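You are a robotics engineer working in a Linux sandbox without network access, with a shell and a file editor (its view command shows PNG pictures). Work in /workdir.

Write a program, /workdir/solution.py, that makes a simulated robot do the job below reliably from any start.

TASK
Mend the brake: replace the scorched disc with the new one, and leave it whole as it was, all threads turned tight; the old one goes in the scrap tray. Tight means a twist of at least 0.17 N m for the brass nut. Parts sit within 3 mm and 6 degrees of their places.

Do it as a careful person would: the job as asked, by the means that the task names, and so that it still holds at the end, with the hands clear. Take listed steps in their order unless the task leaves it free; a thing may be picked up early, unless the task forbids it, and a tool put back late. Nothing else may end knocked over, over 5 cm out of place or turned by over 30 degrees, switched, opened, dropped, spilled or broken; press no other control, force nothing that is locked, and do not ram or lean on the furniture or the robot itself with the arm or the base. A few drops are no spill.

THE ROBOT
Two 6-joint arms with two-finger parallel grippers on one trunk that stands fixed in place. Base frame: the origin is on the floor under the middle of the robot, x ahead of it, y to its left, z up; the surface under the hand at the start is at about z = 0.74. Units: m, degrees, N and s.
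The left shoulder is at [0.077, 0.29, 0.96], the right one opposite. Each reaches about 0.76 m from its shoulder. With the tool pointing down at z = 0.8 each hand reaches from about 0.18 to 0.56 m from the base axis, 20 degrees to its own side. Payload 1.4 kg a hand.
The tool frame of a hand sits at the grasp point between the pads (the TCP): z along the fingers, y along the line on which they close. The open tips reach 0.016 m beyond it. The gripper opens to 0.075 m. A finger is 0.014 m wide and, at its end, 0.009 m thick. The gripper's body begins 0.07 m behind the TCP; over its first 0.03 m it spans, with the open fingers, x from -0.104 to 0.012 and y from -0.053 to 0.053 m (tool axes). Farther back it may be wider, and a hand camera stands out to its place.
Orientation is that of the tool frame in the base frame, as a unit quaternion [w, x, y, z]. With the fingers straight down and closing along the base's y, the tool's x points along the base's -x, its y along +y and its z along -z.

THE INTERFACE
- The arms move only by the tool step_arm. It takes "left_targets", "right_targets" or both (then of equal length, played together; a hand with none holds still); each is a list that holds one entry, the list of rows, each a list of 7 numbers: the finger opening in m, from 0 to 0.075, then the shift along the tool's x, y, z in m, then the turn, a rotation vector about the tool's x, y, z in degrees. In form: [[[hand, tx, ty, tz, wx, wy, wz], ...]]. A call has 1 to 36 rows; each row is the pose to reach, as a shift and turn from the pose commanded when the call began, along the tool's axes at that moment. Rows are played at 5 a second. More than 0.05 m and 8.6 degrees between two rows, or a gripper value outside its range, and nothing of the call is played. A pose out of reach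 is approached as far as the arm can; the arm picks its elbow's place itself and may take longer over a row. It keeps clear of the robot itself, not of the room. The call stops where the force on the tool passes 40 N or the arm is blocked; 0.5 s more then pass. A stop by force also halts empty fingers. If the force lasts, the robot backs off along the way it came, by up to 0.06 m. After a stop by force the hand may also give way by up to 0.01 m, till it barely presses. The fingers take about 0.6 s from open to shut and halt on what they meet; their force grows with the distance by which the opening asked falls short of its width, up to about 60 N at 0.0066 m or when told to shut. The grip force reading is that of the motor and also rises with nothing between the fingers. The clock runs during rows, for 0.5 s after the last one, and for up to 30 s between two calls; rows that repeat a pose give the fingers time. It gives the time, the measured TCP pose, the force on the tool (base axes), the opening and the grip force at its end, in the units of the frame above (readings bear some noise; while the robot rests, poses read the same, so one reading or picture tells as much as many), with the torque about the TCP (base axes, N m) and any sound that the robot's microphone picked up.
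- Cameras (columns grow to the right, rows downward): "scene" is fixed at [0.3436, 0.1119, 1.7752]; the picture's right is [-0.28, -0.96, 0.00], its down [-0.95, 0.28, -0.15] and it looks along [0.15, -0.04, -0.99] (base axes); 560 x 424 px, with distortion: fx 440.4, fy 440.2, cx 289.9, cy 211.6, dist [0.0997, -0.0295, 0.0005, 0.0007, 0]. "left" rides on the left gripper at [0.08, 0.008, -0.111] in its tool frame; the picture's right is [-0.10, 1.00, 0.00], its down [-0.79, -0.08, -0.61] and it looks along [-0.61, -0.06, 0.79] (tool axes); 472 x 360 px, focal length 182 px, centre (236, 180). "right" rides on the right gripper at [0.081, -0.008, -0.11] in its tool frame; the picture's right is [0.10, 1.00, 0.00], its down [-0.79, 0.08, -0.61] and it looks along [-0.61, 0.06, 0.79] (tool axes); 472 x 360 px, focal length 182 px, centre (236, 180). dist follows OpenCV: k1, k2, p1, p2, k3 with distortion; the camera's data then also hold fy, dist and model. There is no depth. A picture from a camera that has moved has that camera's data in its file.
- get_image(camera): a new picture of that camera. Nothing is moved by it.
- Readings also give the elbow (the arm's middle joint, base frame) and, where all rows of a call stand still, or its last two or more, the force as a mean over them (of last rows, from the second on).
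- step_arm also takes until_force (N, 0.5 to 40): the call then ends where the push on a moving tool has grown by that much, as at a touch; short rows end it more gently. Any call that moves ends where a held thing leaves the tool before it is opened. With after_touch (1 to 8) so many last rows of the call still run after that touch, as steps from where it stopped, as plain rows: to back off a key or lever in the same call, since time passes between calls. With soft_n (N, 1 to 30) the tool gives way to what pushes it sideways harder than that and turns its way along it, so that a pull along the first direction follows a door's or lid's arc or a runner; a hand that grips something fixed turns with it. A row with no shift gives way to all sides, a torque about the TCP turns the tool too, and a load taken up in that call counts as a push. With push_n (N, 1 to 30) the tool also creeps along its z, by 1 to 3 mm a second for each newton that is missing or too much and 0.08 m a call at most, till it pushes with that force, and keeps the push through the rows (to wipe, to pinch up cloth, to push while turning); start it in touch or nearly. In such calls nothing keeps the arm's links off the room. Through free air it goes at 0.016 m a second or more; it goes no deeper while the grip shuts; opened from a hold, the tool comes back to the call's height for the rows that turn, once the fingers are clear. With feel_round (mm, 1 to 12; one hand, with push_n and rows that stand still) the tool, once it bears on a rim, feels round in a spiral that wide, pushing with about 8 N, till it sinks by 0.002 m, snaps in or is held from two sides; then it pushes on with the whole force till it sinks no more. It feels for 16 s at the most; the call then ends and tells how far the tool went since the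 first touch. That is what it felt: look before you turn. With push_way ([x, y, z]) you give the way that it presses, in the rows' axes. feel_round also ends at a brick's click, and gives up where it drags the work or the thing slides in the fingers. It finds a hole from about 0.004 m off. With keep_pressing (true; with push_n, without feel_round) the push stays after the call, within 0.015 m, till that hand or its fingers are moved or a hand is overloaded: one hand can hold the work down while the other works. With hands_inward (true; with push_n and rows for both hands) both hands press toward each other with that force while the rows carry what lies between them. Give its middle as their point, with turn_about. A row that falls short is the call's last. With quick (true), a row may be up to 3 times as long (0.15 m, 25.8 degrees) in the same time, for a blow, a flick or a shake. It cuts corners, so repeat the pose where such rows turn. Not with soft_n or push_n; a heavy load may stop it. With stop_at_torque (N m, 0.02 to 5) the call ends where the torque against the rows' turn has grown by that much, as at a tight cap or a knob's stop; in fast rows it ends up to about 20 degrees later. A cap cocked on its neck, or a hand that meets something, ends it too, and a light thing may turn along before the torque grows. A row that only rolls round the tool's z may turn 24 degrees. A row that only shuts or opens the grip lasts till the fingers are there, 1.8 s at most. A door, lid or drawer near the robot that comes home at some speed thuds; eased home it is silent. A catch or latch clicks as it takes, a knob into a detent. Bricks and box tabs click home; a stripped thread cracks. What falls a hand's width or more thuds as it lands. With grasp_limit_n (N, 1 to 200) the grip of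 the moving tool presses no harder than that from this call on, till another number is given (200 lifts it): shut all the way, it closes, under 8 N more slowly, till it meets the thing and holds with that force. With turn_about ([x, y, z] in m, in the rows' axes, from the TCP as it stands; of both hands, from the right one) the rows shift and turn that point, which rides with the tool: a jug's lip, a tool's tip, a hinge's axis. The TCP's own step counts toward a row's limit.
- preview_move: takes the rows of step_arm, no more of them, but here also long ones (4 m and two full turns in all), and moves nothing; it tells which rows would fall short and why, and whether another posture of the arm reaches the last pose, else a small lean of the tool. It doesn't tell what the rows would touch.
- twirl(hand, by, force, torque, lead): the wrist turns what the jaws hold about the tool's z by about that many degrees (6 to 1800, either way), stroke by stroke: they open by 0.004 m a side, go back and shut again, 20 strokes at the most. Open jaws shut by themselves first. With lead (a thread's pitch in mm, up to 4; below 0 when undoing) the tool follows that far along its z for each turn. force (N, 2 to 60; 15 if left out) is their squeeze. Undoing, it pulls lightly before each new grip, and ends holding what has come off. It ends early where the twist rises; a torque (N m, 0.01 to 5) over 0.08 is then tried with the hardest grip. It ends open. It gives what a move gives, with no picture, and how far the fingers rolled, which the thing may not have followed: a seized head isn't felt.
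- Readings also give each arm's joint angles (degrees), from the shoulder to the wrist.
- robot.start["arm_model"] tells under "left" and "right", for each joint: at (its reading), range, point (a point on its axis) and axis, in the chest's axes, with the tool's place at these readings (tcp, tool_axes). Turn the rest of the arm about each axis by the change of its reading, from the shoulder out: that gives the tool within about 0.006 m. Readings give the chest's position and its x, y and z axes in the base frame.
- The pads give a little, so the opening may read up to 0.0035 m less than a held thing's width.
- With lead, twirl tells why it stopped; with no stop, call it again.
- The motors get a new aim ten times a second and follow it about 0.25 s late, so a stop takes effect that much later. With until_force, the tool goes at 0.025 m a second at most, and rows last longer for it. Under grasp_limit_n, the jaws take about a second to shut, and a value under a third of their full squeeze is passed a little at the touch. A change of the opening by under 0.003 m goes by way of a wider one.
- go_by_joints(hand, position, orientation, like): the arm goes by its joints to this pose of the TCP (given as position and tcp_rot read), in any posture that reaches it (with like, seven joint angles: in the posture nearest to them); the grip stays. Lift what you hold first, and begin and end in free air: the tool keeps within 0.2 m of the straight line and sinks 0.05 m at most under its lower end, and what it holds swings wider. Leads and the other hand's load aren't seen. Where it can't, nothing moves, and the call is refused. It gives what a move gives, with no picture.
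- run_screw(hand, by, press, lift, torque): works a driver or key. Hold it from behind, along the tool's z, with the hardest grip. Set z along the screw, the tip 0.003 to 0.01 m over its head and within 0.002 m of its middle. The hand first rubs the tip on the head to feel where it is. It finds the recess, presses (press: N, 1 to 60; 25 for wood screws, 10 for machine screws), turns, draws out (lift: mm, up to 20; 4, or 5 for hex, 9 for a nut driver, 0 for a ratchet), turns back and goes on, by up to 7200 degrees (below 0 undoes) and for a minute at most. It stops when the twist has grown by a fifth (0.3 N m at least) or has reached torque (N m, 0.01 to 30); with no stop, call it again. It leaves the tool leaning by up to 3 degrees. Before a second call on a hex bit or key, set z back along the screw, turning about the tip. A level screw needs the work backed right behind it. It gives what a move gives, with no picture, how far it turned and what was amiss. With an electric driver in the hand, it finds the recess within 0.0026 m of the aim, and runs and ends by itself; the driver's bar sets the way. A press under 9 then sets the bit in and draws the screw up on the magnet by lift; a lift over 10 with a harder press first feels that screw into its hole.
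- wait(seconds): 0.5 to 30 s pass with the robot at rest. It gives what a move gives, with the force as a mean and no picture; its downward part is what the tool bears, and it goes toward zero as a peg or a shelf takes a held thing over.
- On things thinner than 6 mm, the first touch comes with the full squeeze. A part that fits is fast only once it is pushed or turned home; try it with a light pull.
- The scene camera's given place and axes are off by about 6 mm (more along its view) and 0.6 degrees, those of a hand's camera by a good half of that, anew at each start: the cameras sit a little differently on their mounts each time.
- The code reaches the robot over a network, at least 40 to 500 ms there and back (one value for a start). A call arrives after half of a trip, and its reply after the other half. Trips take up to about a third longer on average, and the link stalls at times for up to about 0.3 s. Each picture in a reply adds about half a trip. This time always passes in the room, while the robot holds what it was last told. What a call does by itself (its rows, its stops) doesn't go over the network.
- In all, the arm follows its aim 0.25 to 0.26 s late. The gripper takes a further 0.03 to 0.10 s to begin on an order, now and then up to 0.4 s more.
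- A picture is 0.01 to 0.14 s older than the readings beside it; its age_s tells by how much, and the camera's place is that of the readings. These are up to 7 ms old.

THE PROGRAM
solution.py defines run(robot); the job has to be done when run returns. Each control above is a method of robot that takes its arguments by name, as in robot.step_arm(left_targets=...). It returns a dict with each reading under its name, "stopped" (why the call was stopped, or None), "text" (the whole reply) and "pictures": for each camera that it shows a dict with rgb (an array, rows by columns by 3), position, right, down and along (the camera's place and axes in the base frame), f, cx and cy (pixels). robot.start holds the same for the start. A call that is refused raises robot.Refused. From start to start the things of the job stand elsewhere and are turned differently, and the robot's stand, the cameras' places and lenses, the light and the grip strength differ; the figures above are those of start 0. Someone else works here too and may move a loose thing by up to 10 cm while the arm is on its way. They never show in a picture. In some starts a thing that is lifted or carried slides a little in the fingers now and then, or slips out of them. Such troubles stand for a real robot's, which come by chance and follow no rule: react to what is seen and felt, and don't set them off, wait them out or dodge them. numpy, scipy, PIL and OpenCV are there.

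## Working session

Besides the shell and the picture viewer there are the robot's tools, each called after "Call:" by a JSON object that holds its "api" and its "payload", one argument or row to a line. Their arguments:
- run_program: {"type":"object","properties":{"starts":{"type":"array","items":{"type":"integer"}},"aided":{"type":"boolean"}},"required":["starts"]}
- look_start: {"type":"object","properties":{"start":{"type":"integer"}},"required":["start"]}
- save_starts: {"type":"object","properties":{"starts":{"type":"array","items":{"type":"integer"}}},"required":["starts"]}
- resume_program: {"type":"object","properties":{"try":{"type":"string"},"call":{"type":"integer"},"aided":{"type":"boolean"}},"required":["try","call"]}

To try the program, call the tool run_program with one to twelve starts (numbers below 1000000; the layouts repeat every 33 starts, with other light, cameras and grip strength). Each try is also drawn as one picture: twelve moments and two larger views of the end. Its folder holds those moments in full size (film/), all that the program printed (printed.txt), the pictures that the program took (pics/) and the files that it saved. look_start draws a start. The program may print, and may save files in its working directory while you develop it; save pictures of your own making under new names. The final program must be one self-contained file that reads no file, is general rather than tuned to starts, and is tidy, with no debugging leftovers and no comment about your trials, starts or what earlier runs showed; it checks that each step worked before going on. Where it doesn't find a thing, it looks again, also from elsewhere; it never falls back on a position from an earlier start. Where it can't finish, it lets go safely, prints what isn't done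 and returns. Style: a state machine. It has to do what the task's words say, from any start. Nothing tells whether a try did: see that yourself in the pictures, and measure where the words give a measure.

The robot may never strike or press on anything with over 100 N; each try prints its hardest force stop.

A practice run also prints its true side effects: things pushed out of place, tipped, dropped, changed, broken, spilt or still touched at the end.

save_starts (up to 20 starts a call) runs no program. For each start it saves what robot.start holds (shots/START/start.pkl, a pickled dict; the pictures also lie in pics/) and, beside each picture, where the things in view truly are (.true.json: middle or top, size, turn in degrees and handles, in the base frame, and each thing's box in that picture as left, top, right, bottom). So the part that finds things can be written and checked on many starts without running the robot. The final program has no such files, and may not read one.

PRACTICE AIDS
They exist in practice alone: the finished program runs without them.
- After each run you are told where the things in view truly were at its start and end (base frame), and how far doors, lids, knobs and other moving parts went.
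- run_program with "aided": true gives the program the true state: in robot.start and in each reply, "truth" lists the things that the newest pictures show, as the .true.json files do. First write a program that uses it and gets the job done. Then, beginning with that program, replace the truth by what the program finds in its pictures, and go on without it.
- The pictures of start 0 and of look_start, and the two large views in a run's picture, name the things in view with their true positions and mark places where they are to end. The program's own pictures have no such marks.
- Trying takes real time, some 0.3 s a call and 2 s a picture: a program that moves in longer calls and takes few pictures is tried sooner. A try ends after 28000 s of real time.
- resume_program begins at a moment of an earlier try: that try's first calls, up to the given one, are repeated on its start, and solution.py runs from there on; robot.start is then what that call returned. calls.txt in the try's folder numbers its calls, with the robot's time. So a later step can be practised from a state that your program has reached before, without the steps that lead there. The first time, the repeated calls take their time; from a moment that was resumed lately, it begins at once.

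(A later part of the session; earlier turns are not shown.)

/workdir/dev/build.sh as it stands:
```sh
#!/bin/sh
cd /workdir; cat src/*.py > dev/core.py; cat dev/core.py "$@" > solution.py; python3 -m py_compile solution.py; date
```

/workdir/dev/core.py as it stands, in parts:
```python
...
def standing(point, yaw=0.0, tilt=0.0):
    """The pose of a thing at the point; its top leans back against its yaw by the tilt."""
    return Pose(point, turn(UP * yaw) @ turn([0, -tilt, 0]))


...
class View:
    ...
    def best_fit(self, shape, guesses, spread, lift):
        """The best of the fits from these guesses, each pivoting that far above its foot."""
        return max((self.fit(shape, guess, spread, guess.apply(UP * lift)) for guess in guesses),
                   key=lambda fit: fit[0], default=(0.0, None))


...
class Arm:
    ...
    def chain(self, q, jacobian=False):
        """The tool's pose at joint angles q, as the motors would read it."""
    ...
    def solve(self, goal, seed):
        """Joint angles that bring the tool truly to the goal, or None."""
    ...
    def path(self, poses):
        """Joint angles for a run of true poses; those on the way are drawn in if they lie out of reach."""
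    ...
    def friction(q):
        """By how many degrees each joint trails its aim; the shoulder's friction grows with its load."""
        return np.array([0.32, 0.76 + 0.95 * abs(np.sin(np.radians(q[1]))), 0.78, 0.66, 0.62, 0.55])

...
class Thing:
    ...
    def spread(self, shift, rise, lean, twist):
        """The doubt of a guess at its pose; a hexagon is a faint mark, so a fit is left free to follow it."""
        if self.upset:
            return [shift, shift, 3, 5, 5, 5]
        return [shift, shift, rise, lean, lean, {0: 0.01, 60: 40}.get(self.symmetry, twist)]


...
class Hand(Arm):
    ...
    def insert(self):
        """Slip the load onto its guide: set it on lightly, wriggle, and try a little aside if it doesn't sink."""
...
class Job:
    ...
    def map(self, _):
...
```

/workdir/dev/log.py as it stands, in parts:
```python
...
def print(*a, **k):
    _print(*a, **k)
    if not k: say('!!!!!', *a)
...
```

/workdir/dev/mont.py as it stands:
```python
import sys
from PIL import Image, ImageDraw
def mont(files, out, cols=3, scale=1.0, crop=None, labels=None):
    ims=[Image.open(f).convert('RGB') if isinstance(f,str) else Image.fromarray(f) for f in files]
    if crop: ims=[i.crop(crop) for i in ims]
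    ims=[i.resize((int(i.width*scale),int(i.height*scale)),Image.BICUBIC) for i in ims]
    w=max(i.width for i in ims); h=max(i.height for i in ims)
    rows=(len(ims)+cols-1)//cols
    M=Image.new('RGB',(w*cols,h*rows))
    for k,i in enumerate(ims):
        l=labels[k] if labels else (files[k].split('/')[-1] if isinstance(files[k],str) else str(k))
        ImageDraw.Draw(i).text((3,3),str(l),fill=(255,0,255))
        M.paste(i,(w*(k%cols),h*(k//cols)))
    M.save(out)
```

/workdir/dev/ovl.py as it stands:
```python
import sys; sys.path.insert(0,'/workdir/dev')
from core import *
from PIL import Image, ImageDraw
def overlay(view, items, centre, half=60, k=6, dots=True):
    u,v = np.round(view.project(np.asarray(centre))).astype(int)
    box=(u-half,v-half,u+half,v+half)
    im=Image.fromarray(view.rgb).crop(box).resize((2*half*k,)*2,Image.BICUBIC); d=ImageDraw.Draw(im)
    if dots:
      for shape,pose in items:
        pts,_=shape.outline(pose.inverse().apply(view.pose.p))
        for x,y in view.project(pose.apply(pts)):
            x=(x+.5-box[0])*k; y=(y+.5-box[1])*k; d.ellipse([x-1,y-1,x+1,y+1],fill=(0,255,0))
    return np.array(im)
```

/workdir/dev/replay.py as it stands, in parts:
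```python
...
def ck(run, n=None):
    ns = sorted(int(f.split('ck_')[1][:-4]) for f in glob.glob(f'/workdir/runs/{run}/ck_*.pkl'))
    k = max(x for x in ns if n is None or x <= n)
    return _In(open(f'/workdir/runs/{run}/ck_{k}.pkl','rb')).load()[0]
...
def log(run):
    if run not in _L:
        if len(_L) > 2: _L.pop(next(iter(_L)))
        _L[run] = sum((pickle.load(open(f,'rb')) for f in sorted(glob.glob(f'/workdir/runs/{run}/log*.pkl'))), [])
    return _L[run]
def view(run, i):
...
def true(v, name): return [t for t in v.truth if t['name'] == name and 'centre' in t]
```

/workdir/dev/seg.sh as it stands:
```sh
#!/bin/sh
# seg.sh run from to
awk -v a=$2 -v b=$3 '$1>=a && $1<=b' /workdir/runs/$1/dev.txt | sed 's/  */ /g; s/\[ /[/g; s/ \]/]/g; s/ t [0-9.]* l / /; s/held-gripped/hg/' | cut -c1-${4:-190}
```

```bash
cd /workdir; dev/seg.sh 029_start332 455 472 210; echo -----; dev/seg.sh 029_start330 295 356 200
```

```text
455 stand_round<run_down [529.9 59.7 822.3] y43 [1.6 0.8 1.8 -0.2 -0.2 -0.] F [-6.5, 6.6, 0.2] Mz -0.03 op 0.0442 0.1 
456 truth N 544 60 803 y125
456 see brake ok q [0.64] 494.8 64.5 741.0 y0.5 t0.3
456 sits nut q 0.78 rise 4.4 tilt 0.0 count 4.4
457 seize<stroke [529.5 59.5 820.6] y44 [1.2 0.2 0.2 0.4 0.1 0.2] F [3.2, -3.3, 7.5] Mz -0.06 op 0.0231 22.9 
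458 >> step_arm stopped in row 20 (left hand): the torque grew by the amount asked; the commanded pose is now the measured one
458 stroke<run_down [531. 67.8 820.1] y-79 [-3.8 -4.5 0.1 -0.8 -1.5 17.8] F [5.6, -0.6, 3.5] Mz -0.08 op 0.0231 23.8 
459 stand_round<run_down [525.1 60.3 816.1] y46 [-3.2 1. -4. 0.5 1.3 2.3] F [-7.2, 5.4, 0.4] Mz -0.04 op 0.044 0.0 
460 truth D 505 60 774 y152 | P 505 61 788 y-91 | N 544 60 803 y2
460 see brake ok q [0.61] 495.3 64.6 741.1 y0.3 t0.4
460 sits nut q 0.76 rise 4.1 tilt 0.0 count 4.1
461 trim<stand_round [529.4 59.7 824.2] y43 [0.5 0.6 4. -0.1 -0.7 -0.] F [4.2, -3.7, -0.8] Mz 0.03 op 0.044 0.0 
462 trim<stand_round [529. 60.1 822.3] y43 [0.2 1. 2.1 -0.1 -0.5 -0.] F [-3.8, 2.5, 0.6] Mz 0.0 op 0.044 0.0 
463 trim<stand_round [529.3 60.3 818.7] y43 [0.5 1.2 -1.5 0.1 -0.3 0.] F [-6.6, 5.3, -0.7] Mz 0.03 op 0.044 0.1 
464 seize<stroke [528.9 59.2 818.4] y43 [-0. 0.1 -1.8 0.1 0.4 -0.1] F [-5.8, 4.9, 4.5] Mz -0.09 op 0.023 22.2 
465 stroke<run_down [534.7 70.1 817.9] y-97 [-0.7 -2. -1.9 -0.1 0.4 -0.7] F [-10.5, 1.1, -0.8] Mz 0.08 op 0.023 22.0 
466 >> step_arm stops so far: 1, the hardest at 40 N | stopped in row 4 (left hand): the force on the tool passed its limit at 40 N (the readings are from after the stop); the commanded pose is now the measured
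466 !!!!! run_down: the left arm was stopped: stopped in row 4 (left hand): the force on the tool passed its limit at 40 N (the readings are from after the stop); the commanded pose is now the measured one
467 >> step_arm stops so far: 1, the hardest at 40 N
467 withdraw<recover [539. 73.3 839.7] y-95 [-1. 0.7 -3.2 0.2 0.2 -0.5] F [0.9, -0.8, -1.9] Mz 0.0 op 0.0438 0.1 
468 >> step_arm stops so far: 1, the hardest at 40 N
468 limber<recover [566.7 77.1 876.3] y-96 [2.3 -0.6 1.4 0. -0.9 -1.] F [-1.3, -0.8, -2.4] Mz 0.04 op 0.0438 0.1 
469 >> step_arm stops so far: 1, the hardest at 40 N
469 limber<recover [534.9 73.4 839.2] y-95 [-4.1 0.1 -0.5 -0.1 1.2 0.3] F [0.9, 1.5, 0.9] Mz -0.04 op 0.0438 0.1 
469 ===== run_down nut real 1491
470 >> step_arm stops so far: 1, the hardest at 40 N
470 stand_round<run_down [528.1 59.2 843.8] y44 [-0.8 0.2 -1. -0. 0.8 0.1] F [-6.6, 7.1, -0.6] Mz -0.06 op 0.0438 0.1 
471 truth P 506 60 788 y-91 | N 544 60 802 y-135 | N 557 235 753 y-25
471 see brake ok q [0.68] 495.3 64.4 741.0 y0.3 t0.2
471 sits nut q 0.80 rise 3.7 tilt 0.0 count 3.7
472 >> step_arm stops so far: 1, the hardest at 40 N
472 stand_round<run_down [525.4 61.8 810.] y43 [-3.5 2.8 -9.7 0.5 1. -0.4] F [1.4, -1.2, 0.0] Mz -0.02 op 0.0438 0.1 
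-----
295 trim<set_down [383.6 70.1 766.1] y-36 [0.9 0.1 0.3 0. -0.1 -0.2] F [0.1, 0.6, -3.3] Mz -0.04 op 0.0538 34.8 
296 set_down<put [383.6 69. 759.6] y-36 [0.9 -0.9 1.8 -0.1 -0.2 -0.2] F [1.2, 1.1, 5.6] Mz -0.04 op 0.0538 35.1 
297 grip<let_go<set_down [384.2 69.8 760.2] y-36 F [0.5, 1.3, -1.0] Mz -0.02 op 0.068 0.2 
298 set_down<put [384.2 68.7 798.2] y-36 [-0. -1.1 3.1 -0.4 -0.2 -0.] F [-0.3, 0.5, -2.5] Mz 0.01 op 0.068 0.0 
299 grip<set_down<put [384.6 68.3 799.] y-36 F [0.3, 1.7, -2.6] Mz -0.05 op 0.0711 0.2 
300 truth O 395 65 744 y-67
300 see scorched disc ok q [0.91] 389.8 65.5 740.9 y24.2 t0.1
300 ===== scrap scorched disc real 1081
301 rest<use [259.6 298.6 979.6] y-0 [-0.4 -1.5 -1.4 -0.2 -0.4 -0.2] F [0.2, -0.7, -2.4] Mz 0.07 op 0.0711 0.1 
302 calibrate_on<use t 758.2 r [501.8 -156.7 866.5] y18 [-1.6 1.8 -2.8 0.1 0.4 0.1] F [-7.5, -2.4, -0.7] Mz -0.11 op 0.075 0.0 
303 cal 1 q [0.41 0.43 0.43 0.87 0.87 0.87 0.87 0.87] miss 0.01 498.1 -139.6 740.0 y-21.7 t0.0 off [-0. 0.2 0.3 4. -0.9 0.4] sag -7.2 play 0.14
304 calibrate_on<use t 761.3 r [494.6 -142.2 844.] y20 [0.7 -1. -1.4 -0.4 -0.1 0.] F [0.9, -0.7, 1.5] Mz -0.02 op 0.075 0.1 
305 cal 2 q [0.85 0.85] miss 1.66 500.2 -144.7 740.0 y-22.3 t0.0 off [-0. 0.4 -0.3 4.5 0.2 1.] sag -5.3 play 0.14
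306 calibrate_on<use t 765.2 r [494.2 -143.7 843.2] y-30 [-1.8 -1.5 -2. -0.2 0.3 0.3] F [-4.7, -2.6, 1.1] Mz 0.06 op 0.075 0.0 
307 cal 3 q [0.81 0.81] miss 1.86 498.3 -148.5 740.0 y-23.0 t0.0 off [-0. -0.2 -1. 6. 0.7 1.7] sag 2.8 play 0.14
308 calibrate_on<use t 768.7 r [494.3 -145.9 844.] y-71 [-2.7 -1. -1.5 0.1 0.5 0.1] F [-7.1, -2.5, -0.6] Mz 0.01 op 0.075 0.1 
309 cal 4 q [0.52 0.65] miss 1.92 500.4 -149.6 740.0 y-22.8 t0.0 off [-0. 0.2 -0.7 4.9 0.4 1.4] sag -0.9 play 0.30
310 calibrate_on<use t 773.9 r [492.9 -150.9 841.3] y19 [-0.9 0.9 -2.6 0.2 0.4 0.] F [4.9, 3.0, -0.8] Mz -0.02 op 0.075 0.0 
311 cal 5 q [0.78 0.9] miss 1.96 491.6 -151.0 740.0 y-22.1 t0.0 off [-0. -3.5 -3.5 11.6 0.3 0.7] sag 39.4 play 0.21
312 calibrate_on<use t 778.0 r [488.1 -157.6 843.8] y69 [-1.7 -2. -1.4 -0.1 0.2 0.] F [-5.2, -1.8, -0.8] Mz -0.03 op 0.075 0.0 
313 cal 6 q [0.9 0.9] miss 2.02 489.6 -152.1 740.0 y-21.1 t0.0 off [-0. -3.9 -2.9 11.2 0.2 -0.3] sag 40.4 play 0.21
314 calibrate_on<use t 781.6 r [489.7 -156.7 845.4] y109 [-1.1 -1. -0.1 -0.4 0.2 0.] F [-7.5, -2.1, -0.6] Mz -0.03 op 0.075 0.0 
315 cal 7 q [0.5 0.5] miss 2.17 494.0 -151.5 740.0 y-21.1 t0.0 off [-0. -2.8 -3.8 10.9 0.3 -0.2] sag 36.7 play 0.19
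315 !!!!! scrap: the right hand does not get a steady sight of the scrap tray
316 withdraw<recover t 783.4 r [493.6 -155.4 844.4] y109 [0.3 0.2 -1.1 0. -0.1 0.] F [-3.8, -2.0, 0.6] Mz -0.03 op 0.075 0.1 
316 ===== search scrap tray real 1118
317 rest<use t 789.8 r [222.5 -415.1 979.9] y-35 [-1.3 -0.4 -1.1 0. 0.4 -0.1] F [0.0, 0.4, -2.7] Mz 0.01 op 0.075 0.1 
318 overviews<search [368.6 154.2 977.1] y-21 [0.7 -0.4 0.3 -0.2 -0.4 -0.] F [-3.1, 2.2, -2.0] Mz 0.04 op 0.075 0.0 
319 discover scrap tray True q 0.85 500.9 -145.4 740.0 y-21.0 t0.0
319 ===== scrap scorched disc real 1128
320 rest<use [260. 299.1 978.4] y-0 [0. -1. -2.6 -0.3 -0.3 -0.] F [2.0, -0.5, 1.7] Mz 0.04 op 0.075 0.1 
321 calibrate_on<use t 803.0 r [495.1 -145.9 870.8] y19 [-1.7 1. 1.5 0. 0.2 0.2] F [-6.1, -1.9, -0.6] Mz -0.04 op 0.075 0.0 
322 cal 1 q [0.27 0.48 0.49 0.87 0.87 0.86 0.87 0.86] miss 0.01 501.5 -148.3 740.0 y-20.8 t0.0 off [0. 0.2 0.3 4. 0.6 -0.2] sag -7.7 play 0.14
323 calibrate_on<use t 806.0 r [497.1 -149.4 843.5] y19 [-0.2 0.3 -1.9 0.1 0.3 0.1] F [0.1, 0.7, 2.1] Mz 0.01 op 0.075 0.1 
324 cal 2 q [0.86 0.86] miss 0.67 499.6 -148.2 740.0 y-21.7 t0.0 off [0. -0.3 -0.6 5.5 0.6 0.5] sag 0.8 play 0.12
325 calibrate_on<use t 809.9 r [493.4 -146.9 844.2] y-31 [-1.9 -1.3 -1.1 -0.4 0.3 -0.1] F [-6.0, -2.4, -0.6] Mz 0.04 op 0.075 0.1 
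326 cal 3 q [0.77 0.77] miss 1.13 498.2 -149.2 740.0 y-23.6 t0.0 off [0. -0.6 -1.2 6.5 1. 2.4] sag 6.4 play 0.09
327 calibrate_on<use t 813.4 r [495.8 -146.7 845.] y-71 [-1.2 -1.1 -0.5 -0.3 0.4 -0.1] F [-7.3, -2.5, -0.4] Mz 0.04 op 0.075 0.1 
328 cal 4 q [0.52 0.68] miss 1.76 501.5 -149.5 740.0 y-22.8 t0.0 off [-0. -0.1 -1.7 6.2 0.7 1.5] sag 5.5 play 0.19
329 calibrate_on<use t 818.5 r [494.7 -151.8 844.5] y19 [-0.2 -0.1 0.6 0.1 0.1 0.1] F [5.3, 2.0, -1.2] Mz -0.04 op 0.075 0.0 
330 cal 5 q [0.9 0.9] miss 1.73 494.8 -150.7 740.0 y-22.8 t0.0 off [-0. -2.9 -4.7 12.1 0.7 1.5] sag 40.4 play 0.14
331 calibrate_on<use t 822.5 r [492.9 -155.4 845.] y69 [-0.1 -0.1 -0.2 -0. 0.1 -0.3] F [-6.7, -2.1, 0.0] Mz -0.04 op 0.075 0.0 
332 cal 6 q [0.72 0.91] miss 1.93 493.1 -151.4 740.0 y-21.7 t0.0 off [-0. -3.3 -4.3 12. 0.5 0.5] sag 42.5 play 0.16
333 calibrate_on<use t 826.2 r [493.1 -156. 846.1] y109 [-1.2 -1. 0.6 -0.2 0.1 -0.3] F [-6.4, -2.2, 0.2] Mz -0.03 op 0.075 0.0 
334 cal 7 q [0.53 0.57] miss 2.49 488.6 -152.7 740.0 y-22.8 t0.0 off [-0. -4.2 -3. 11.9 0.8 1.4] sag 42.7 play 0.16
334 !!!!! scrap: the right hand does not get a steady sight of the scrap tray
335 withdraw<recover t 827.9 r [489.4 -158.4 847.2] y108 [0.4 0. -0.1 0. -0.1 0.1] F [-4.3, -1.5, 0.5] Mz -0.07 op 0.075 0.1 
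335 ===== search scrap tray real 1161
336 rest<use t 834.4 r [224.2 -414.6 981.3] y-35 [0.3 0. 0.3 -0. 0.3 -0.2] F [0.0, 0.4, -1.5] Mz 0.05 op 0.075 0.1 
337 overviews<search [365.1 125.5 974.2] y-1 [-2.7 0.7 -2.6 0.1 0. 0.] F [-3.9, 3.1, -2.3] Mz -0.04 op 0.075 0.0 
338 discover scrap tray True q 0.84 508.5 -153.9 740.0 y-23.9 t0.0
338 ===== scrap scorched disc real 1170
339 rest<use [258.7 299.8 982.2] y-0 [-1.3 -0.3 1.2 -0. -0.3 -0.1] F [3.6, -1.2, 1.4] Mz 0.04 op 0.075 0.1 
340 calibrate_on<use t 847.8 r [500.4 -151.4 870.4] y19 [-3.9 3.9 1.1 0.1 0.3 0.5] F [-7.0, -2.2, -0.6] Mz -0.08 op 0.075 0.1 
341 cal 1 q [0.51 0.9 0.9 0.9 0.91 0.9 0.9 0.9] miss 0.01 489.8 -150.0 740.0 y-21.0 t0.0 off [0. 0.3 0.3 4.1 0.1 -0.] sag 0.1 play 0.14
342 calibrate_on<use t 850.4 r [485.2 -150.5 846.5] y19 [-0.5 0.9 1.1 -0.3 -0. -0.] F [3.0, 1.1, -0.8] Mz -0.03 op 0.075 0.1 
343 cal 2 q [0.91 0.91] miss 0.25 489.1 -150.2 740.0 y-22.6 t0.0 off [0. 0.1 0.5 4.3 0.4 1.5] sag 2.0 play 0.14
344 calibrate_on<use t 854.1 r [484.3 -149.3 845.5] y-31 [-0.5 -1.7 0.3 -0.2 -0.1 0.1] F [-5.7, -2.8, -0.8] Mz 0.05 op 0.075 0.0 
345 cal 3 q [0.9 0.9] miss 0.36 489.5 -149.8 740.0 y-22.2 t0.0 off [-0. 0.3 0.7 3.9 0.3 1.1] sag -0.6 play 0.14
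346 calibrate_on<use t 857.6 r [487.9 -147.6 844.5] y-71 [-0.4 -1.5 -1.1 0.1 0.1 -0.1] F [-7.0, -2.3, 0.4] Mz 0.05 op 0.075 0.1 
347 cal 4 q [0.85 0.85] miss 0.62 491.4 -149.0 740.0 y-22.1 t0.0 off [-0. 0.5 0.2 4.1 0.2 1.] sag 0.4 play 0.15
348 calibrate_on<use t 863.0 r [484.8 -151.2 843.1] y19 [-0. 0.1 -0.8 0.2 0. -0.] F [4.1, 2.5, -0.4] Mz -0.06 op 0.075 0.0 
349 cal 5 q [0.9 0.9] miss 0.55 489.5 -149.6 740.0 y-22.0 t0.0 off [-0. -0.3 0.3 4.7 0.2 0.8] sag 5.2 play 0.14
350 calibrate_on<use t 866.9 r [486.2 -154.8 844.1] y69 [-1.5 -0.6 -1.1 -0.1 0.4 -0.2] F [-6.1, -2.1, -0.5] Mz -0.04 op 0.075 0.1 
351 cal 6 q [0.9 0.9] miss 0.69 489.3 -150.0 740.0 y-21.7 t0.0 off [0. -0.5 0.5 4.6 0.2 0.5] sag 5.9 play 0.14
352 calibrate_on<use t 870.5 r [489.3 -156. 844.9] y109 [-1.3 -2.4 -0.6 -0.3 0.3 -0.3] F [-6.7, -3.2, -0.3] Mz -0.05 op 0.075 0.2 
353 cal 7 q [0.87 0.86] miss 0.79 489.9 -150.0 740.0 y-21.4 t0.0 off [0. -0.6 0.3 4.8 0.2 0.3] sag 7.2 play 0.13
354 take<scrap t 875.5 r [383.9 61.7 787.2] y48 [-1.5 1. -2.9 -0.5 -0.4 0.3] F [-0.1, -0.2, 1.6] Mz 0.03 op 0.0713 0.2 
355 see scorched disc ok q [0.21 0.3 0.3 0.92 0.92] 377.3 65.5 741.2 y24.2 t0.3
356 take<scrap t 877.5 r [373.3 59.4 790.9] y49 [0.3 -1.2 0.6 0.1 -0. 0.] F [4.0, 3.3, -0.9] Mz 0.0 op 0.0713 0.0 
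```

```bash
cd /workdir; dev/seg.sh 029_start328 407 450 200; echo ...;  dev/seg.sh 029_start328 515 560 200
```

```text
407 truth N 536 296 753 y-58
407 hunt end plate True 4 views 184 fits [0.61 0.61 0.61 0.61 0.61 0.61] 441.0 355.2 737.5 y-0.1 t0.5
407 regain end plate upset False fitted False
407 ===== fit end plate real 1383
408 take<fetch [438.6 350.7 793.3] y60 [0.8 1.2 0.4 0.1 -0.2 0.1] F [0.0, 0.0, 2.6] Mz -0.06 op 0.06 0.0 
409 see end plate ok q [0.67] 441.8 355.0 737.4 y-60.7 t0.5
410 take<fetch [436.1 354.6 793.3] y-1 [0.7 -0.5 0.4 -0.1 -0. -0.3] F [1.0, -1.5, 2.2] Mz 0.07 op 0.06 0.1 
411 see end plate ok q [0.58] 442.0 354.4 737.1 y-61.0 t0.5
412 take<fetch [435.8 355.3 775.1] y-1 [0.3 0.8 0.5 0.3 0. 0.1] F [0.9, 0.7, 1.8] Mz -0.02 op 0.06 0.0 
413 see end plate ok q [0.55] 442.0 354.9 737.1 y-61.1 t0.7
414 take<fetch [435.5 355. 762.] y-1 [0. -0.1 -0.5 0.1 0. -0.1] F [-0.6, -0.2, 2.2] Mz 0.04 op 0.06 0.0 
415 see end plate ok q [0.61] 442.5 354.3 737.1 y-61.2 t0.5
416 grip<take<fetch [435.5 354.7 761.9] y-1 F [-0.5, -0.6, 2.5] Mz 0.0 op 0.0412 51.3 
417 take<fetch [430.5 354.1 775.4] y-1 [-4.9 -0.6 -4.4 -0.1 1.2 -0.2] F [-1.1, -1.5, -3.8] Mz -0.04 op 0.0412 50.8 
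418 withdraw<take [426. 353.3 846.1] y-1 [-4.6 -0.8 -4.7 -0.2 1. 0.1] F [-0.6, -0.3, -3.7] Mz 0.03 op 0.0412 51.0 
419 truth P 441 352 832 y-22 t2
419 load end plate q [0.58 0.58] 432.1 353.0 821.1 y-61.2 t2.6 hg [0. -0.1 -0. 0.4 0.4 0.1]
420 approach_seat<insert [493. 118.7 836.3] y-60 [-1.5 0.2 -2.4 0.6 0.5 -0.3] F [0.5, 0.9, 0.2] Mz 0.05 op 0.0412 50.7 rise 31.5
421 truth P 504 111 821 y-81 t1 | O 543 -53 748 y-69
421 load end plate q [0.6 0.6] 496.3 112.4 811.3 y-120.0 t0.6 hg [0.1 -0.3 -0.2 0.4 -0.1 0.2]
421 see brake ok q [0.49 0.43 0.43 0.25 0.25 0.49 0.49] 497.5 111.5 739.4 y0.1 t0.2
422 aim_at_seat<insert [491.8 119.1 817.7] y-60 [-2.2 0.8 -3. 0.4 0.5 0.1] F [0.2, 0.4, 2.1] Mz -0.02 op 0.0412 51.1 rise 14.4
423 truth P 503 111 803 y-81 t1 | N 480 266 753 y-27
423 load end plate q [0.59 0.59] 495.2 112.8 792.9 y-119.7 t0.6 hg [0. -0.1 -0.1 0.4 -0.1 0.2]
423 see brake ok q [0.49 0.46 0.46 0.19 0.2 0.5 0.5] 497.5 111.8 739.8 y0.8 t0.2
424 trim<aim_at_seat [492.3 118.9 819.2] y-59 [-1.5 0.8 -1.9 0.3 0.5 -0.1] F [2.4, -1.3, -2.3] Mz -0.03 op 0.0412 50.6 rise 15.6
425 trim<aim_at_seat [492.5 118.9 819.1] y-59 [-1.3 0.8 -1.9 0.2 0.4 -0.1] F [4.6, -1.8, -1.8] Mz -0.03 op 0.0412 50.9 rise 15.5
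426 trim<aim_at_seat [492.6 119. 819.1] y-59 [-1.1 0.8 -2. 0.2 0.3 -0.1] F [5.6, -0.8, -1.7] Mz -0.03 op 0.0412 51.3 rise 15.5
427 insert<fit [493. 118.7 817.1] y-59 [-0.7 0.6 3.6 -0. 0.3 -0.1] F [0.5, -0.8, 4.9] Mz 0.02 op 0.0412 50.9 rise 13.6
428 insert<fit [496.5 117.3 818.] y-60 [2.8 -0.8 4.5 -0.7 -0.8 -0.2] F [5.8, -1.3, 2.3] Mz -0.09 op 0.0412 50.7 rise 14.6
429 aim_at_seat<insert [491.4 121. 819.9] y-59 [-2.3 2.9 -1.2 0.4 0.7 0.2] F [-2.5, 1.1, -3.5] Mz -0.04 op 0.0412 51.0 rise 16.2
430 truth P 502 113 804 y-80 t2
430 load end plate q [0.55 0.56] 494.8 114.8 795.0 y-118.9 t1.3 hg [0.1 -0.2 -0.1 0.9 0.2 0.3]
430 see brake ok q [0.47 0.47 0.46 0.19 0.2 0.47 0.46] 497.9 111.5 740.3 y0.2 t0.1
431 trim<aim_at_seat [492.8 119.5 819.3] y-60 [-1.3 1.2 -2.2 0.5 0.3 -0.1] F [5.7, -1.9, -1.5] Mz 0.01 op 0.0412 51.3 rise 15.3
432 trim<aim_at_seat [492.8 119.7 819.3] y-60 [-1.4 1.4 -2.2 0.5 0.3 0.1] F [5.5, -1.9, -1.3] Mz 0.0 op 0.0412 50.9 rise 15.3
433 trim<aim_at_seat [493.7 119.3 819.8] y-60 [-0.4 1. -1.7 0.3 0.2 0.2] F [1.6, -1.1, -2.6] Mz 0.01 op 0.0412 50.8 rise 15.8
434 insert<fit [494.8 118.8 817.1] y-60 [0.6 0.5 3.1 0. -0.1 0.1] F [-0.3, -0.1, 3.5] Mz -0.03 op 0.0412 51.0 rise 13.1
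435 insert<fit [497.1 117.5 818.1] y-60 [3. -0.8 4.1 -0.4 -0.6 -0.2] F [6.0, -1.2, 2.0] Mz -0.1 op 0.0412 51.3 rise 14.1
436 aim_at_seat<insert [492.8 120.6 819.7] y-60 [-2. 3.3 -1.8 0.5 0.6 0.3] F [-1.0, 1.1, -4.3] Mz -0.04 op 0.0412 51.5 rise 15.7
437 truth P 503 113 803 y-81 t1
437 load end plate q [0.6 0.62] 496.1 114.2 795.0 y-119.7 t1.1 hg [-0. -0.1 -0.1 1.2 0.4 0.1]
437 see brake ok q [0.51] 497.8 111.6 740.7 y0.3 t0.0
438 trim<aim_at_seat [494.1 118.9 819.3] y-60 [-0.6 1.6 -2.5 0.3 0.3 0.2] F [7.1, -1.5, -1.6] Mz -0.03 op 0.0412 51.0 rise 14.9
439 trim<aim_at_seat [494.4 118.9 819.5] y-60 [-0.3 1.6 -2.4 0.3 0.1 0.1] F [1.5, -0.4, -3.2] Mz 0.09 op 0.0412 50.9 rise 15.1
440 trim<aim_at_seat [494. 118.9 819.5] y-60 [-0.7 1.6 -2.3 0.3 0.2 0.2] F [-0.4, 0.4, -4.7] Mz -0.02 op 0.0412 51.3 rise 15.1
441 insert<fit [495.5 117.4 817.1] y-60 [0.8 0.2 2.7 -0. -0.1 0.1] F [1.3, 1.0, 3.6] Mz 0.02 op 0.0412 51.4 rise 12.7
442 insert<fit [497.2 116.8 818.] y-60 [2.5 -0.5 3.7 -0.3 -0.5 0.2] F [5.6, -0.3, 1.3] Mz -0.11 op 0.0412 51.4 rise 13.7
443 aim_at_seat<insert [493.9 118.9 819.1] y-60 [-0.8 -0.4 -2.8 0. 0.3 -0.4] F [-0.2, -0.5, -3.7] Mz 0.02 op 0.0412 51.0 rise 14.7
444 truth P 504 111 803 y-81 t1
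444 load end plate q [0.57 0.59] 497.4 112.1 794.4 y-120.0 t0.3 hg [-0. -0.2 -0.1 1.2 0.4 0.2]
444 see brake ok q [0.48 0.45 0.45 0.22 0.22 0.49 0.49] 498.3 111.6 740.7 y0.2 t0.2
445 trim<aim_at_seat [493.1 121. 819.7] y-60 [-2. 1.5 -2.1 0.5 0.5 0.1] F [-0.3, -1.4, -3.0] Mz -0.09 op 0.0412 50.6 rise 15.3
446 trim<aim_at_seat [493.8 120.8 819.8] y-60 [-1.2 1.3 -2. 0.4 0.4 0.2] F [0.3, 0.4, -3.5] Mz 0.0 op 0.0412 51.3 rise 15.4
447 trim<aim_at_seat [494.9 120.8 820.2] y-60 [-0.2 1.3 -1.6 0.3 0.2 -0.1] F [0.4, -0.8, -3.1] Mz 0.05 op 0.0412 50.7 rise 15.9
448 insert<fit [495.6 119.3 816.8] y-60 [0.5 -0.2 2.4 -0. 0.1 0.1] F [-0.7, 1.4, 3.8] Mz -0.01 op 0.0412 51.6 rise 12.4
449 insert<fit [497.7 118.9 818.1] y-60 [2.6 -0.6 3.7 -0.4 -0.5 -0.1] F [7.1, -1.2, 1.3] Mz -0.07 op 0.0412 50.8 rise 13.8
450 aim_at_seat<insert [494.6 120.1 819.2] y-60 [1.3 1.7 -2.6 0.3 -0. 0.3] F [6.5, -1.1, -1.7] Mz -0.04 op 0.0412 50.8 rise 14.8
...
515 trim<aim_at_seat [491.3 119.4 819.7] y-60 [-1.8 3.2 -2. 0.4 0.5 0.3] F [-0.1, 0.7, -2.9] Mz -0.04 op 0.0412 50.9 rise 15.4
516 trim<aim_at_seat [491.1 118.3 820.2] y-60 [-1.9 2.1 -1.6 0.3 0.5 0.4] F [-0.4, 0.9, -3.0] Mz -0.02 op 0.0412 50.7 rise 15.8
517 trim<aim_at_seat [492.7 118.1 820.7] y-60 [-0.3 1.9 -1.1 0.3 -0. -0.2] F [0.5, -0.1, -2.6] Mz 0.03 op 0.0412 51.1 rise 16.4
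518 insert<fit [493.9 117.1 817.2] y-60 [0.8 0.8 2.9 0.1 -0.1 0.] F [0.9, 0.9, 3.2] Mz -0.01 op 0.0412 51.1 rise 12.9
519 insert<fit [494.7 116.5 817.7] y-60 [1.6 0.2 3.4 -0.2 -0.3 0.1] F [5.7, -1.2, 0.6] Mz -0.08 op 0.0412 51.3 rise 13.4
519 !!!!! fit: the end plate does not go on
520 grip<recover<attempt [494.5 116.5 817.6] y-60 F [5.8, -0.7, 1.2] Mz -0.08 op 0.0412 51.0 rise 13.4
521 withdraw<recover [493.4 118.7 847.5] y-60 [-1.1 2.1 -2.4 0.5 0. 0.2] F [1.3, 1.0, -3.9] Mz 0.01 op 0.0412 50.9 rise 43.2
521 ===== put_away end plate real 1695
521 landing [0.458 0.358 0.74] yaw 8 pitch 26 tilt 0
522 put<park [444.5 357.7 799.3] y9 [-5.7 0.6 -5.3 -0.5 1.1 0.7] F [-0.6, 1.3, 0.8] Mz -0.05 op 0.0412 50.8 
523 truth P 460 357 787 y-12 t1
523 load end plate q [0.56 0.58] 451.7 358.5 774.7 y-50.8 t1.3 hg [-0.1 -0.1 0. -0.1 1.6 0.3]
523 landing [0.458 0.358 0.74] yaw 8 pitch 26 tilt 0
524 set_down<put [449.4 356.6 769.9] y8 [-1. -0.4 -0.6 0.1 0.1 -0.2] F [0.2, 0.7, 0.4] Mz 0.03 op 0.0406 47.5 
525 set_down<put [449.7 356.8 767.5] y9 [-0.7 -0.3 5. -0. 0.1 0.3] F [-1.7, -0.5, 6.2] Mz 0.01 op 0.0406 47.0 
526 grip<let_go<set_down [450. 355.7 768.2] y8 F [0.1, 0.3, -0.6] Mz -0.02 op 0.0514 0.0 
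527 set_down<put [452.9 356.8 805.9] y9 [2.8 1.1 2.7 0. -0.6 0.2] F [0.3, -0.8, -3.1] Mz -0.05 op 0.0514 0.0 
528 grip<set_down<put [453.1 356.5 806.1] y9 F [0.3, -0.2, -2.4] Mz -0.04 op 0.0604 0.0 
529 truth P 467 356 749 y-17
529 see end plate ok q [0.71] 457.7 357.4 738.2 y-47.2 t0.6
529 ===== fit end plate real 1713
530 take<fetch [453.8 355.6 796.2] y13 [2.4 -0.3 2.5 -0.1 -0.4 0.] F [-4.2, 1.0, 1.0] Mz -0.03 op 0.0604 0.1 
531 see end plate ok q [0.72] 457.6 358.1 737.4 y-47.2 t0.6
532 take<fetch [454.2 356.2 778.1] y13 [3. -0.4 3.2 0.1 -0.5 -0.3] F [0.1, -1.1, 2.9] Mz -0.01 op 0.0604 0.1 
533 see end plate ok q [0.69] 457.6 358.1 737.5 y-47.1 t0.7
534 take<fetch [455. 356.4 765.1] y13 [3.8 -0.3 2.2 0. -0.8 -0.1] F [0.0, 0.1, 2.3] Mz -0.04 op 0.0604 0.2 
535 trim<take [453.7 356.3 764.3] y13 [2.4 -0.4 1.4 -0. -0.6 0.] F [1.3, 0.0, 2.2] Mz -0.03 op 0.0604 0.0 
536 trim<take [452.8 356.2 763.8] y13 [1.6 -0.5 0.9 0. -0.4 -0.2] F [0.1, -0.4, 1.1] Mz 0.03 op 0.0604 0.0 
537 see end plate ok q [0.67] 457.9 357.8 737.4 y-47.1 t0.6
538 grip<take<fetch [452.6 356.3 763.6] y13 F [0.0, -0.1, 3.8] Mz 0.0 op 0.0415 50.7 
539 take<fetch [449.5 355.8 778.2] y13 [-3.1 -0.5 -3.4 -0.1 0.8 -0.1] F [-0.8, -0.8, -3.9] Mz 0.03 op 0.0415 50.7 
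540 withdraw<take [445.9 355.6 848.8] y13 [-3.6 -0.2 -3.2 -0.1 0.8 0.] F [-1.1, -0.2, -3.9] Mz 0.01 op 0.0415 50.9 
541 truth P 459 355 833 y-17 t2
541 load end plate q [0.6 0.61] 450.5 356.7 822.3 y-47.1 t2.2 hg [-0. 0. -0.1 0.5 0.5 0.1]
542 approach_seat<insert [493.2 116.5 839.3] y-60 [-2.1 0.1 -0.6 0.6 -0. -0.3] F [1.1, -1.0, -0.1] Mz 0.07 op 0.0415 50.8 rise 33.4
543 truth P 503 110 823 y-90 t1 | B 505 110 767 y-90
543 load end plate q [0.66 0.67] 495.8 111.7 813.0 y-120.1 t0.5 hg [0. -0. -0.1 0.6 -0.3 0.1]
543 see brake ok q [0.55] 497.5 111.6 739.6 y0.2 t0.2
544 trim<approach_seat [493.1 117.2 837.5] y-60 [-1.8 0.3 -1.3 0.6 0.2 -0.2] F [-3.9, 0.5, -0.9] Mz -0.02 op 0.0415 50.8 rise 32.6
545 trim<approach_seat [494.4 117.4 839.3] y-60 [-0.6 0.5 0.4 0.3 -0. -0.1] F [0.9, -1.0, -3.3] Mz -0.03 op 0.0415 51.0 rise 34.4
546 aim_at_seat<insert [494. 117.3 820.5] y-60 [-1. 0.5 -1.9 0.5 0.4 -0.] F [-0.3, 0.5, 0.2] Mz -0.01 op 0.0415 50.9 rise 15.6
547 truth P 504 111 804 y-90 t1 | T 542 -54 754 y-68
547 load end plate q [0.61 0.61] 496.4 112.5 794.2 y-119.8 t0.6 hg [0.1 -0. -0.1 0.5 -0.3 0.2]
547 see brake ok q [0.47 0.47 0.47 0.18 0.19 0.46 0.46] 497.5 111.6 739.8 y0.3 t0.1
548 trim<aim_at_seat [494.1 117.7 820.5] y-60 [-0.8 1. -2.1 0.3 0.3 0.1] F [4.0, -1.5, -2.4] Mz -0.02 op 0.0415 51.0 rise 15.4
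549 trim<aim_at_seat [494. 117.8 820.6] y-60 [-0.8 1.1 -1.9 0.3 0.2 0.1] F [3.4, -1.1, -3.0] Mz -0.01 op 0.0415 50.4 rise 15.5
550 trim<aim_at_seat [495.1 117.4 821.2] y-60 [0.2 0.7 -1.3 0.2 0. 0.2] F [1.5, -1.8, -2.7] Mz -0.04 op 0.0415 51.4 rise 16.2
551 insert<fit [494.8 117. 814.3] y-60 [-0. 0.4 -0.8 0.1 -0. -0.1] F [-0.7, -0.7, 0.2] Mz 0.05 op 0.0415 51.1 rise 9.2
552 press_home<fit [494.7 117. 804.2] y-60 [-0.1 -0. -0.8 -0.1 0.1 -0.1] F [-0.1, 0.5, 6.0] Mz 0.01 op 0.0415 51.3 rise -0.8
553 ease<press_home [494.8 116.7 804.7] y-60 [0.1 -0.3 0.5 -0. -0.1 -0.] F [2.4, -1.3, 4.0] Mz 0.03 op 0.0415 51.0 rise -0.4
554 grip<let_go<fit [494.6 115.6 805.5] y-60 F [-0.5, -0.1, 0.4] Mz -0.02 op 0.0523 0.0 rise 0.5
555 fit<attempt [496.4 116.8 836.6] y-60 [1.8 1.1 1.1 -0.1 -0.3 0.1] F [-0.1, -0.4, -2.2] Mz 0.01 op 0.0523 0.1 
556 truth P 505 110 788 y-90 | N 526 239 753 y-26
556 see brake ok q [0.52] 497.8 111.4 740.6 y0.2 t0.4
556 sits end plate q 0.55 rise 0.4 tilt 0.2 count 0.0
556 ===== start nut real 1771
557 take<fetch [522.3 298.1 799.1] y-0 [1.6 -0.4 -1. 0. -0.1 0.2] F [0.6, 0.4, 1.8] Mz -0.07 op 0.0442 0.0 
558 truth D 505 110 774 y-87 | N 536 296 753 y-58
558 see nut ok q [0.79] 527.1 298.4 738.2 y-53.6 t0.2
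559 take<fetch [523.3 298. 784.1] y-0 [3. -0.4 3. -0.1 -0.5 -0.3] F [0.5, -0.3, 2.2] Mz 0.03 op 0.0442 0.1 
560 truth O 543 -53 748 y-69
560 see nut ok q [0.8] 527.6 297.9 737.9 y-53.6 t0.1
```

```bash
cd /workdir; cat dev/replay.py | head -60; export OMP_NUM_THREADS=1; python3 - <<'EOF'
import pickle, glob, numpy as np
np.set_printoptions(precision=4, suppress=True, linewidth=200)
L = sum((pickle.load(open(f,'rb')) for f in sorted(glob.glob('/workdir/runs/029_start332/log_*.pkl'))), [])
for k in (458, 459, 465, 466):
    name, kw, o = L[k]
    print(k, name, {a: b for a, b in kw.items() if 'targets' not in a}, 'clock', o['clock'], o['left_joint angles'], o['left_elbow'])
    if k in (459, 466): print(np.array(kw['left_targets'][0])[:8] * [1000,1000,1000,1000,1,1,1])
print(L[466][2]['text'])
EOF
```

```text
"""Views of a logged run with the calibration of its last checkpoint."""
import sys, pickle, glob; sys.path.insert(0,'/workdir/dev')
import core
from core import *
from ovl import overlay
from mont import mont
np.set_printoptions(precision=4, suppress=True, linewidth=200)
class _In(pickle.Unpickler):
    def persistent_load(self, pid): return None if pid == 'Link()' else getattr(core, pid)
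def ck(run, n=None):
    ns = sorted(int(f.split('ck_')[1][:-4]) for f in glob.glob(f'/workdir/runs/{run}/ck_*.pkl'))
    k = max(x for x in ns if n is None or x <= n)
    return _In(open(f'/workdir/runs/{run}/ck_{k}.pkl','rb')).load()[0]
_L = {}
def log(run):
    if run not in _L:
        if len(_L) > 2: _L.pop(next(iter(_L)))
        _L[run] = sum((pickle.load(open(f,'rb')) for f in sorted(glob.glob(f'/workdir/runs/{run}/log*.pkl'))), [])
    return _L[run]
def view(run, i):
    L = log(run); name, kw, o = L[i]; assert name == 'get_image', name
    side = kw['camera']; A = getattr(ck(run), side)
    class R: start = L[0][2]
    A.link = Link(R); A.link.readings = next(L[j][2] for j in range(i, -1, -1) if 'left_position' in L[j][2])
    A.q = A.read(); A.slack = np.zeros(6)
    v = View(o['pictures'][side], A.tool() @ A.mount, A.gain); v.cover_gripper(A.mount, A.width())
    v.rgb, v.truth, v.tool, v.i, v.arm = o['pictures'][side]['rgb'], o.get('truth'), A.tool(), i, A
    return v
def shots(run, a=0, b=10**9): return [i for i, e in enumerate(log(run)) if e[0] == 'get_image' and a <= i <= b]
def true(v, name): return [t for t in v.truth if t['name'] == name and 'centre' in t]
458 step_arm {'stop_at_torque': 0.1} clock 1049.6 [20.3, 49.6, 0.0, 72.9, 32.2, 59.0, -52.8] [0.2662, 0.2228, 1.132]
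459 step_arm {} clock 1055.5 [34.0, 63.1, 0.0, 46.8, 61.2, 123.9, 77.1] [0.2718, 0.158, 1.0783]
[[ 44.       0.       0.       0.       0.      -0.      -0.    ]
 [ 44.      -4.0629   9.6428  -6.2434  -4.478    0.1708  -5.3524]
 [ 44.      -9.1233  19.1985 -12.9469  -9.0349  -0.2962 -10.857 ]
 [ 44.     -13.5373  12.8034 -12.9162 -12.4056  -0.2165 -16.1061]
 [ 44.     -14.901   11.316  -15.4794 -16.4192  -0.3606 -21.6633]
 [ 44.     -13.6886   8.4533 -15.8089 -20.2187  -0.2115 -27.3707]
 [ 44.     -12.5255   5.6298 -15.9083 -24.0356  -0.0379 -33.0505]
 [ 44.     -11.4218   2.8454 -15.8076 -27.8685   0.1621 -38.7007]]
465 step_arm {'stop_at_torque': 0.1} clock 1071.9 [19.0, 62.0, 0.0, 48.7, 58.3, 53.6, -75.5] [0.2989, 0.2164, 1.0855]
466 step_arm {} clock 1073.4 [18.8, 61.7, 0.0, 49.9, 55.7, 53.8, -72.7] [0.2973, 0.2164, 1.0844]
[[ 44.       0.       0.       0.       0.       0.      -0.    ]
 [ 44.     -11.2021  12.7922  -7.6344  -5.619    0.1367  -3.4035]
 [ 44.     -24.2935  24.5079 -16.5548 -11.3524  -0.6472  -6.9718]
 [ 44.     -25.1218  20.8744 -19.3693 -14.8916  -0.7971 -12.7753]
 [ 44.     -26.1928  18.1448 -21.9072 -18.6309  -1.0114 -18.4301]
 [ 44.     -26.5578  15.4767 -23.2476 -22.3933  -1.221  -24.0675]
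 [ 44.     -26.0006  12.2969 -23.3584 -26.062   -1.3333 -29.7737]
 [ 44.     -25.4541   9.2235 -23.2115 -29.7461  -1.4207 -35.4612]]
clock: 1073.4
left_position: [0.5507, 0.0642, 0.8202]
left_tcp_rot: [0.233, 0.701, 0.635, -0.228]
left_wrist_force: [-6.9, 2.3, -0.4]
left_moment: [-0.01, -0.01, 0.02]
left_opening: 0.0438
left_finger_force: 0.1
left_joint angles: [18.8, 61.7, 0.0, 49.9, 55.7, 53.8, -72.7]
left_elbow: [0.2973, 0.2164, 1.0844]
right_position: [0.22, -0.4176, 0.9883]
right_tcp_rot: [0.0, 0.286, 0.958, -0.006]
right_wrist_force: [-0.1, 0.0, -0.4]
right_moment: [0.01, -0.02, -0.02]
right_opening: 0.0712
right_finger_force: 0.0
right_joint angles: [-35.3, -6.7, 0.0, 108.9, 77.5, 90.6, -2.1]
right_elbow: [0.0512, -0.2941, 1.2189]
left joints allow a turn about the tool's z of: [40.0, -30.0]
chest position: [0.0, 0.0, 0.9601]
chest axes: [[1.0, 0.0, 0.0], [0.0, 1.0, 0.0], [0.0, 0.0, 1.0]]
stops so far: 1, the hardest at 40 N
stopped in row 4 (left hand): the force on the tool passed its limit at 40 N (the readings are from after the stop); the commanded pose is now the measured one
```

```bash
cd /workdir; export OMP_NUM_THREADS=1; cat dev/core.py | head; cat > dev/t_fs.py <<'EOF'
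import sys; sys.path.insert(0,'/workdir/dev')
from replay import *
import itertools
for run, k in (('029_start332', 466), ('025_start301', None)):
    L = log(run)
    if k is None: k = next(i for i, e in enumerate(L) if e[2].get('stopped') and 'force' in e[2]['stopped'])
    A = ck(run, k).left
    print(run, k, L[k][2]['stopped'][:40], {a: b for a, b in L[k][1].items() if 'targets' not in a})
    for j in (k - 1, k):
        o = L[j][2]; q = np.array(o['left_joint angles'])[A.JOINTS]
        J = A.chain(q, True)[1].copy(); J[:3] = np.degrees(J[:3])
        tau = np.radians(A.friction(q)) * A.STIFFNESS
        F = [np.linalg.solve(J.T, tau * s)[:3] for s in itertools.product((-1, 1), repeat=6)]
        print('  q', q, 'pos', o['left_position'], 'F', o['left_wrist_force'], 'worst friction force %.1f' % max(map(norm, F)), 'clock', o['clock'])
    print(np.array(L[k][1]['left_targets'][0])[:6] * [1000,1000,1000,1000,1,1,1])
EOF
python3 dev/t_fs.py
```

```text
"""Mend the joint brake: swap the scorched disc for the new one and close the brake again.

The hand cameras are the measuring tools. Things are spotted by their colour and measured by fitting
their outlines; the same outlines calibrate the arms. A state machine picks each step from where the
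parts are, so a step that goes wrong is cleared up and then taken again.
"""
import itertools
import re
from collections import Counter
from dataclasses import dataclass
029_start332 466 stopped in row 4 (left hand): the force  {}
  q [ 19.   62.   48.7  58.3  53.6 -75.5] pos [0.5467, 0.0646, 0.8223] F [-10.5, 1.1, -0.8] worst friction force 29.5 clock 1071.9
  q [ 18.8  61.7  49.9  55.7  53.8 -72.7] pos [0.5507, 0.0642, 0.8202] F [-6.9, 2.3, -0.4] worst friction force 28.6 clock 1073.4
[[ 44.       0.       0.       0.       0.       0.      -0.    ]
 [ 44.     -11.2021  12.7922  -7.6344  -5.619    0.1367  -3.4035]
 [ 44.     -24.2935  24.5079 -16.5548 -11.3524  -0.6472  -6.9718]
 [ 44.     -25.1218  20.8744 -19.3693 -14.8916  -0.7971 -12.7753]
 [ 44.     -26.1928  18.1448 -21.9072 -18.6309  -1.0114 -18.4301]
 [ 44.     -26.5578  15.4767 -23.2476 -22.3933  -1.221  -24.0675]]
025_start301 433 stopped in row 4 (left hand): the force  {}
  q [ 20.3  60.6  49.5  57.8  58.2 -67.3] pos [0.5423, 0.0654, 0.827] F [-9.8, 2.4, -0.6] worst friction force 28.7 clock 982.8
  q [ 20.3  60.2  51.1  55.   58.3 -64.4] pos [0.5445, 0.0631, 0.824] F [-7.0, 0.6, -0.3] worst friction force 27.5 clock 984.3
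[[ 44.       0.       0.       0.       0.       0.      -0.    ]
 [ 44.     -12.1868   9.8664  -7.9841  -5.5385  -0.4688  -4.4809]
 [ 44.     -25.9416  18.605  -17.0353 -11.0758  -1.8983  -9.1311]
 [ 44.     -26.9405  15.328  -19.7104 -14.3689  -2.3979 -15.3366]
 [ 44.     -28.3886  13.155  -22.1342 -17.8813  -3.0227 -21.3927]
 [ 44.     -28.7116  10.7101 -22.9471 -21.3258  -3.5765 -27.5035]]
```

```bash
cd /workdir; export OMP_NUM_THREADS=1; dev/build.sh >/dev/null; cp solution.py dev/core.py; cat > dev/t_py.py <<'EOF'
import sys; sys.path.insert(0,'/workdir/dev')
from replay import *
run = '029_start328'
job = ck(run, 407); plate = job.bench.plate
for i in (409, 411, 413, 415):
    v = view(run, i); out = []
    for yaw in range(-120, 0, 4):
        q, p = v.best_fit(plate.shape, [standing(np.array([.442, .355, .7374]), yaw)], plate.spread(4, 1.2, .5, 3), .018)
        out.append('%d>%.0f:%.2f' % (yaw, p.yaw(), q))
    print(i, [(t['yaw']) for t in true(v, 'end plate')], ' '.join(out))
EOF
python3 dev/t_py.py
```

```text
409 [-22.0] -120>-120:0.63 -116>-116:0.63 -112>-112:0.62 -108>-108:0.63 -104>-103:0.63 -100>-100:0.63 -96>-96:0.63 -92>-92:0.63 -88>-88:0.62 -84>-83:0.63 -80>-80:0.63 -76>-76:0.63 -72>-73:0.63 -68>-68:0.63 -64>-61:0.66 -60>-61:0.67 -56>-53:0.78 -52>-52:0.78 -48>-52:0.78 -44>-44:0.66 -40>-44:0.66 -36>-36:0.63 -32>-32:0.63 -28>-28:0.63 -24>-24:0.63 -20>-20:0.63 -16>-15:0.63 -12>-12:0.63 -8>-7:0.63 -4>-4:0.62
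411 [-22.0] -120>-120:0.55 -116>-116:0.54 -112>-112:0.54 -108>-108:0.54 -104>-104:0.54 -100>-100:0.55 -96>-96:0.54 -92>-92:0.54 -88>-88:0.55 -84>-84:0.55 -80>-80:0.54 -76>-76:0.54 -72>-72:0.54 -68>-68:0.54 -64>-61:0.58 -60>-61:0.58 -56>-52:0.69 -52>-52:0.69 -48>-52:0.69 -44>-43:0.57 -40>-43:0.57 -36>-36:0.55 -32>-32:0.54 -28>-27:0.55 -24>-23:0.55 -20>-20:0.55 -16>-16:0.55 -12>-12:0.55 -8>-8:0.55 -4>-4:0.55
413 [-22.0] -120>-120:0.52 -116>-116:0.52 -112>-112:0.52 -108>-108:0.52 -104>-104:0.51 -100>-100:0.51 -96>-96:0.50 -92>-92:0.50 -88>-88:0.50 -84>-84:0.50 -80>-80:0.50 -76>-76:0.51 -72>-72:0.52 -68>-68:0.53 -64>-62:0.55 -60>-61:0.55 -56>-53:0.64 -52>-52:0.65 -48>-52:0.65 -44>-44:0.54 -40>-43:0.54 -36>-36:0.50 -32>-32:0.51 -28>-28:0.51 -24>-24:0.52 -20>-20:0.52 -16>-16:0.52 -12>-12:0.52 -8>-7:0.52 -4>-4:0.52
415 [-22.0] -120>-120:0.56 -116>-116:0.56 -112>-112:0.55 -108>-107:0.56 -104>-105:0.55 -100>-100:0.55 -96>-96:0.54 -92>-91:0.54 -88>-88:0.55 -84>-83:0.56 -80>-81:0.56 -76>-76:0.56 -72>-72:0.57 -68>-67:0.58 -64>-61:0.61 -60>-61:0.61 -56>-52:0.67 -52>-52:0.67 -48>-52:0.67 -44>-43:0.58 -40>-43:0.57 -36>-35:0.56 -32>-32:0.56 -28>-27:0.56 -24>-24:0.56 -20>-20:0.56 -16>-15:0.58 -12>-14:0.57 -8>-8:0.56 -4>-5:0.57
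```

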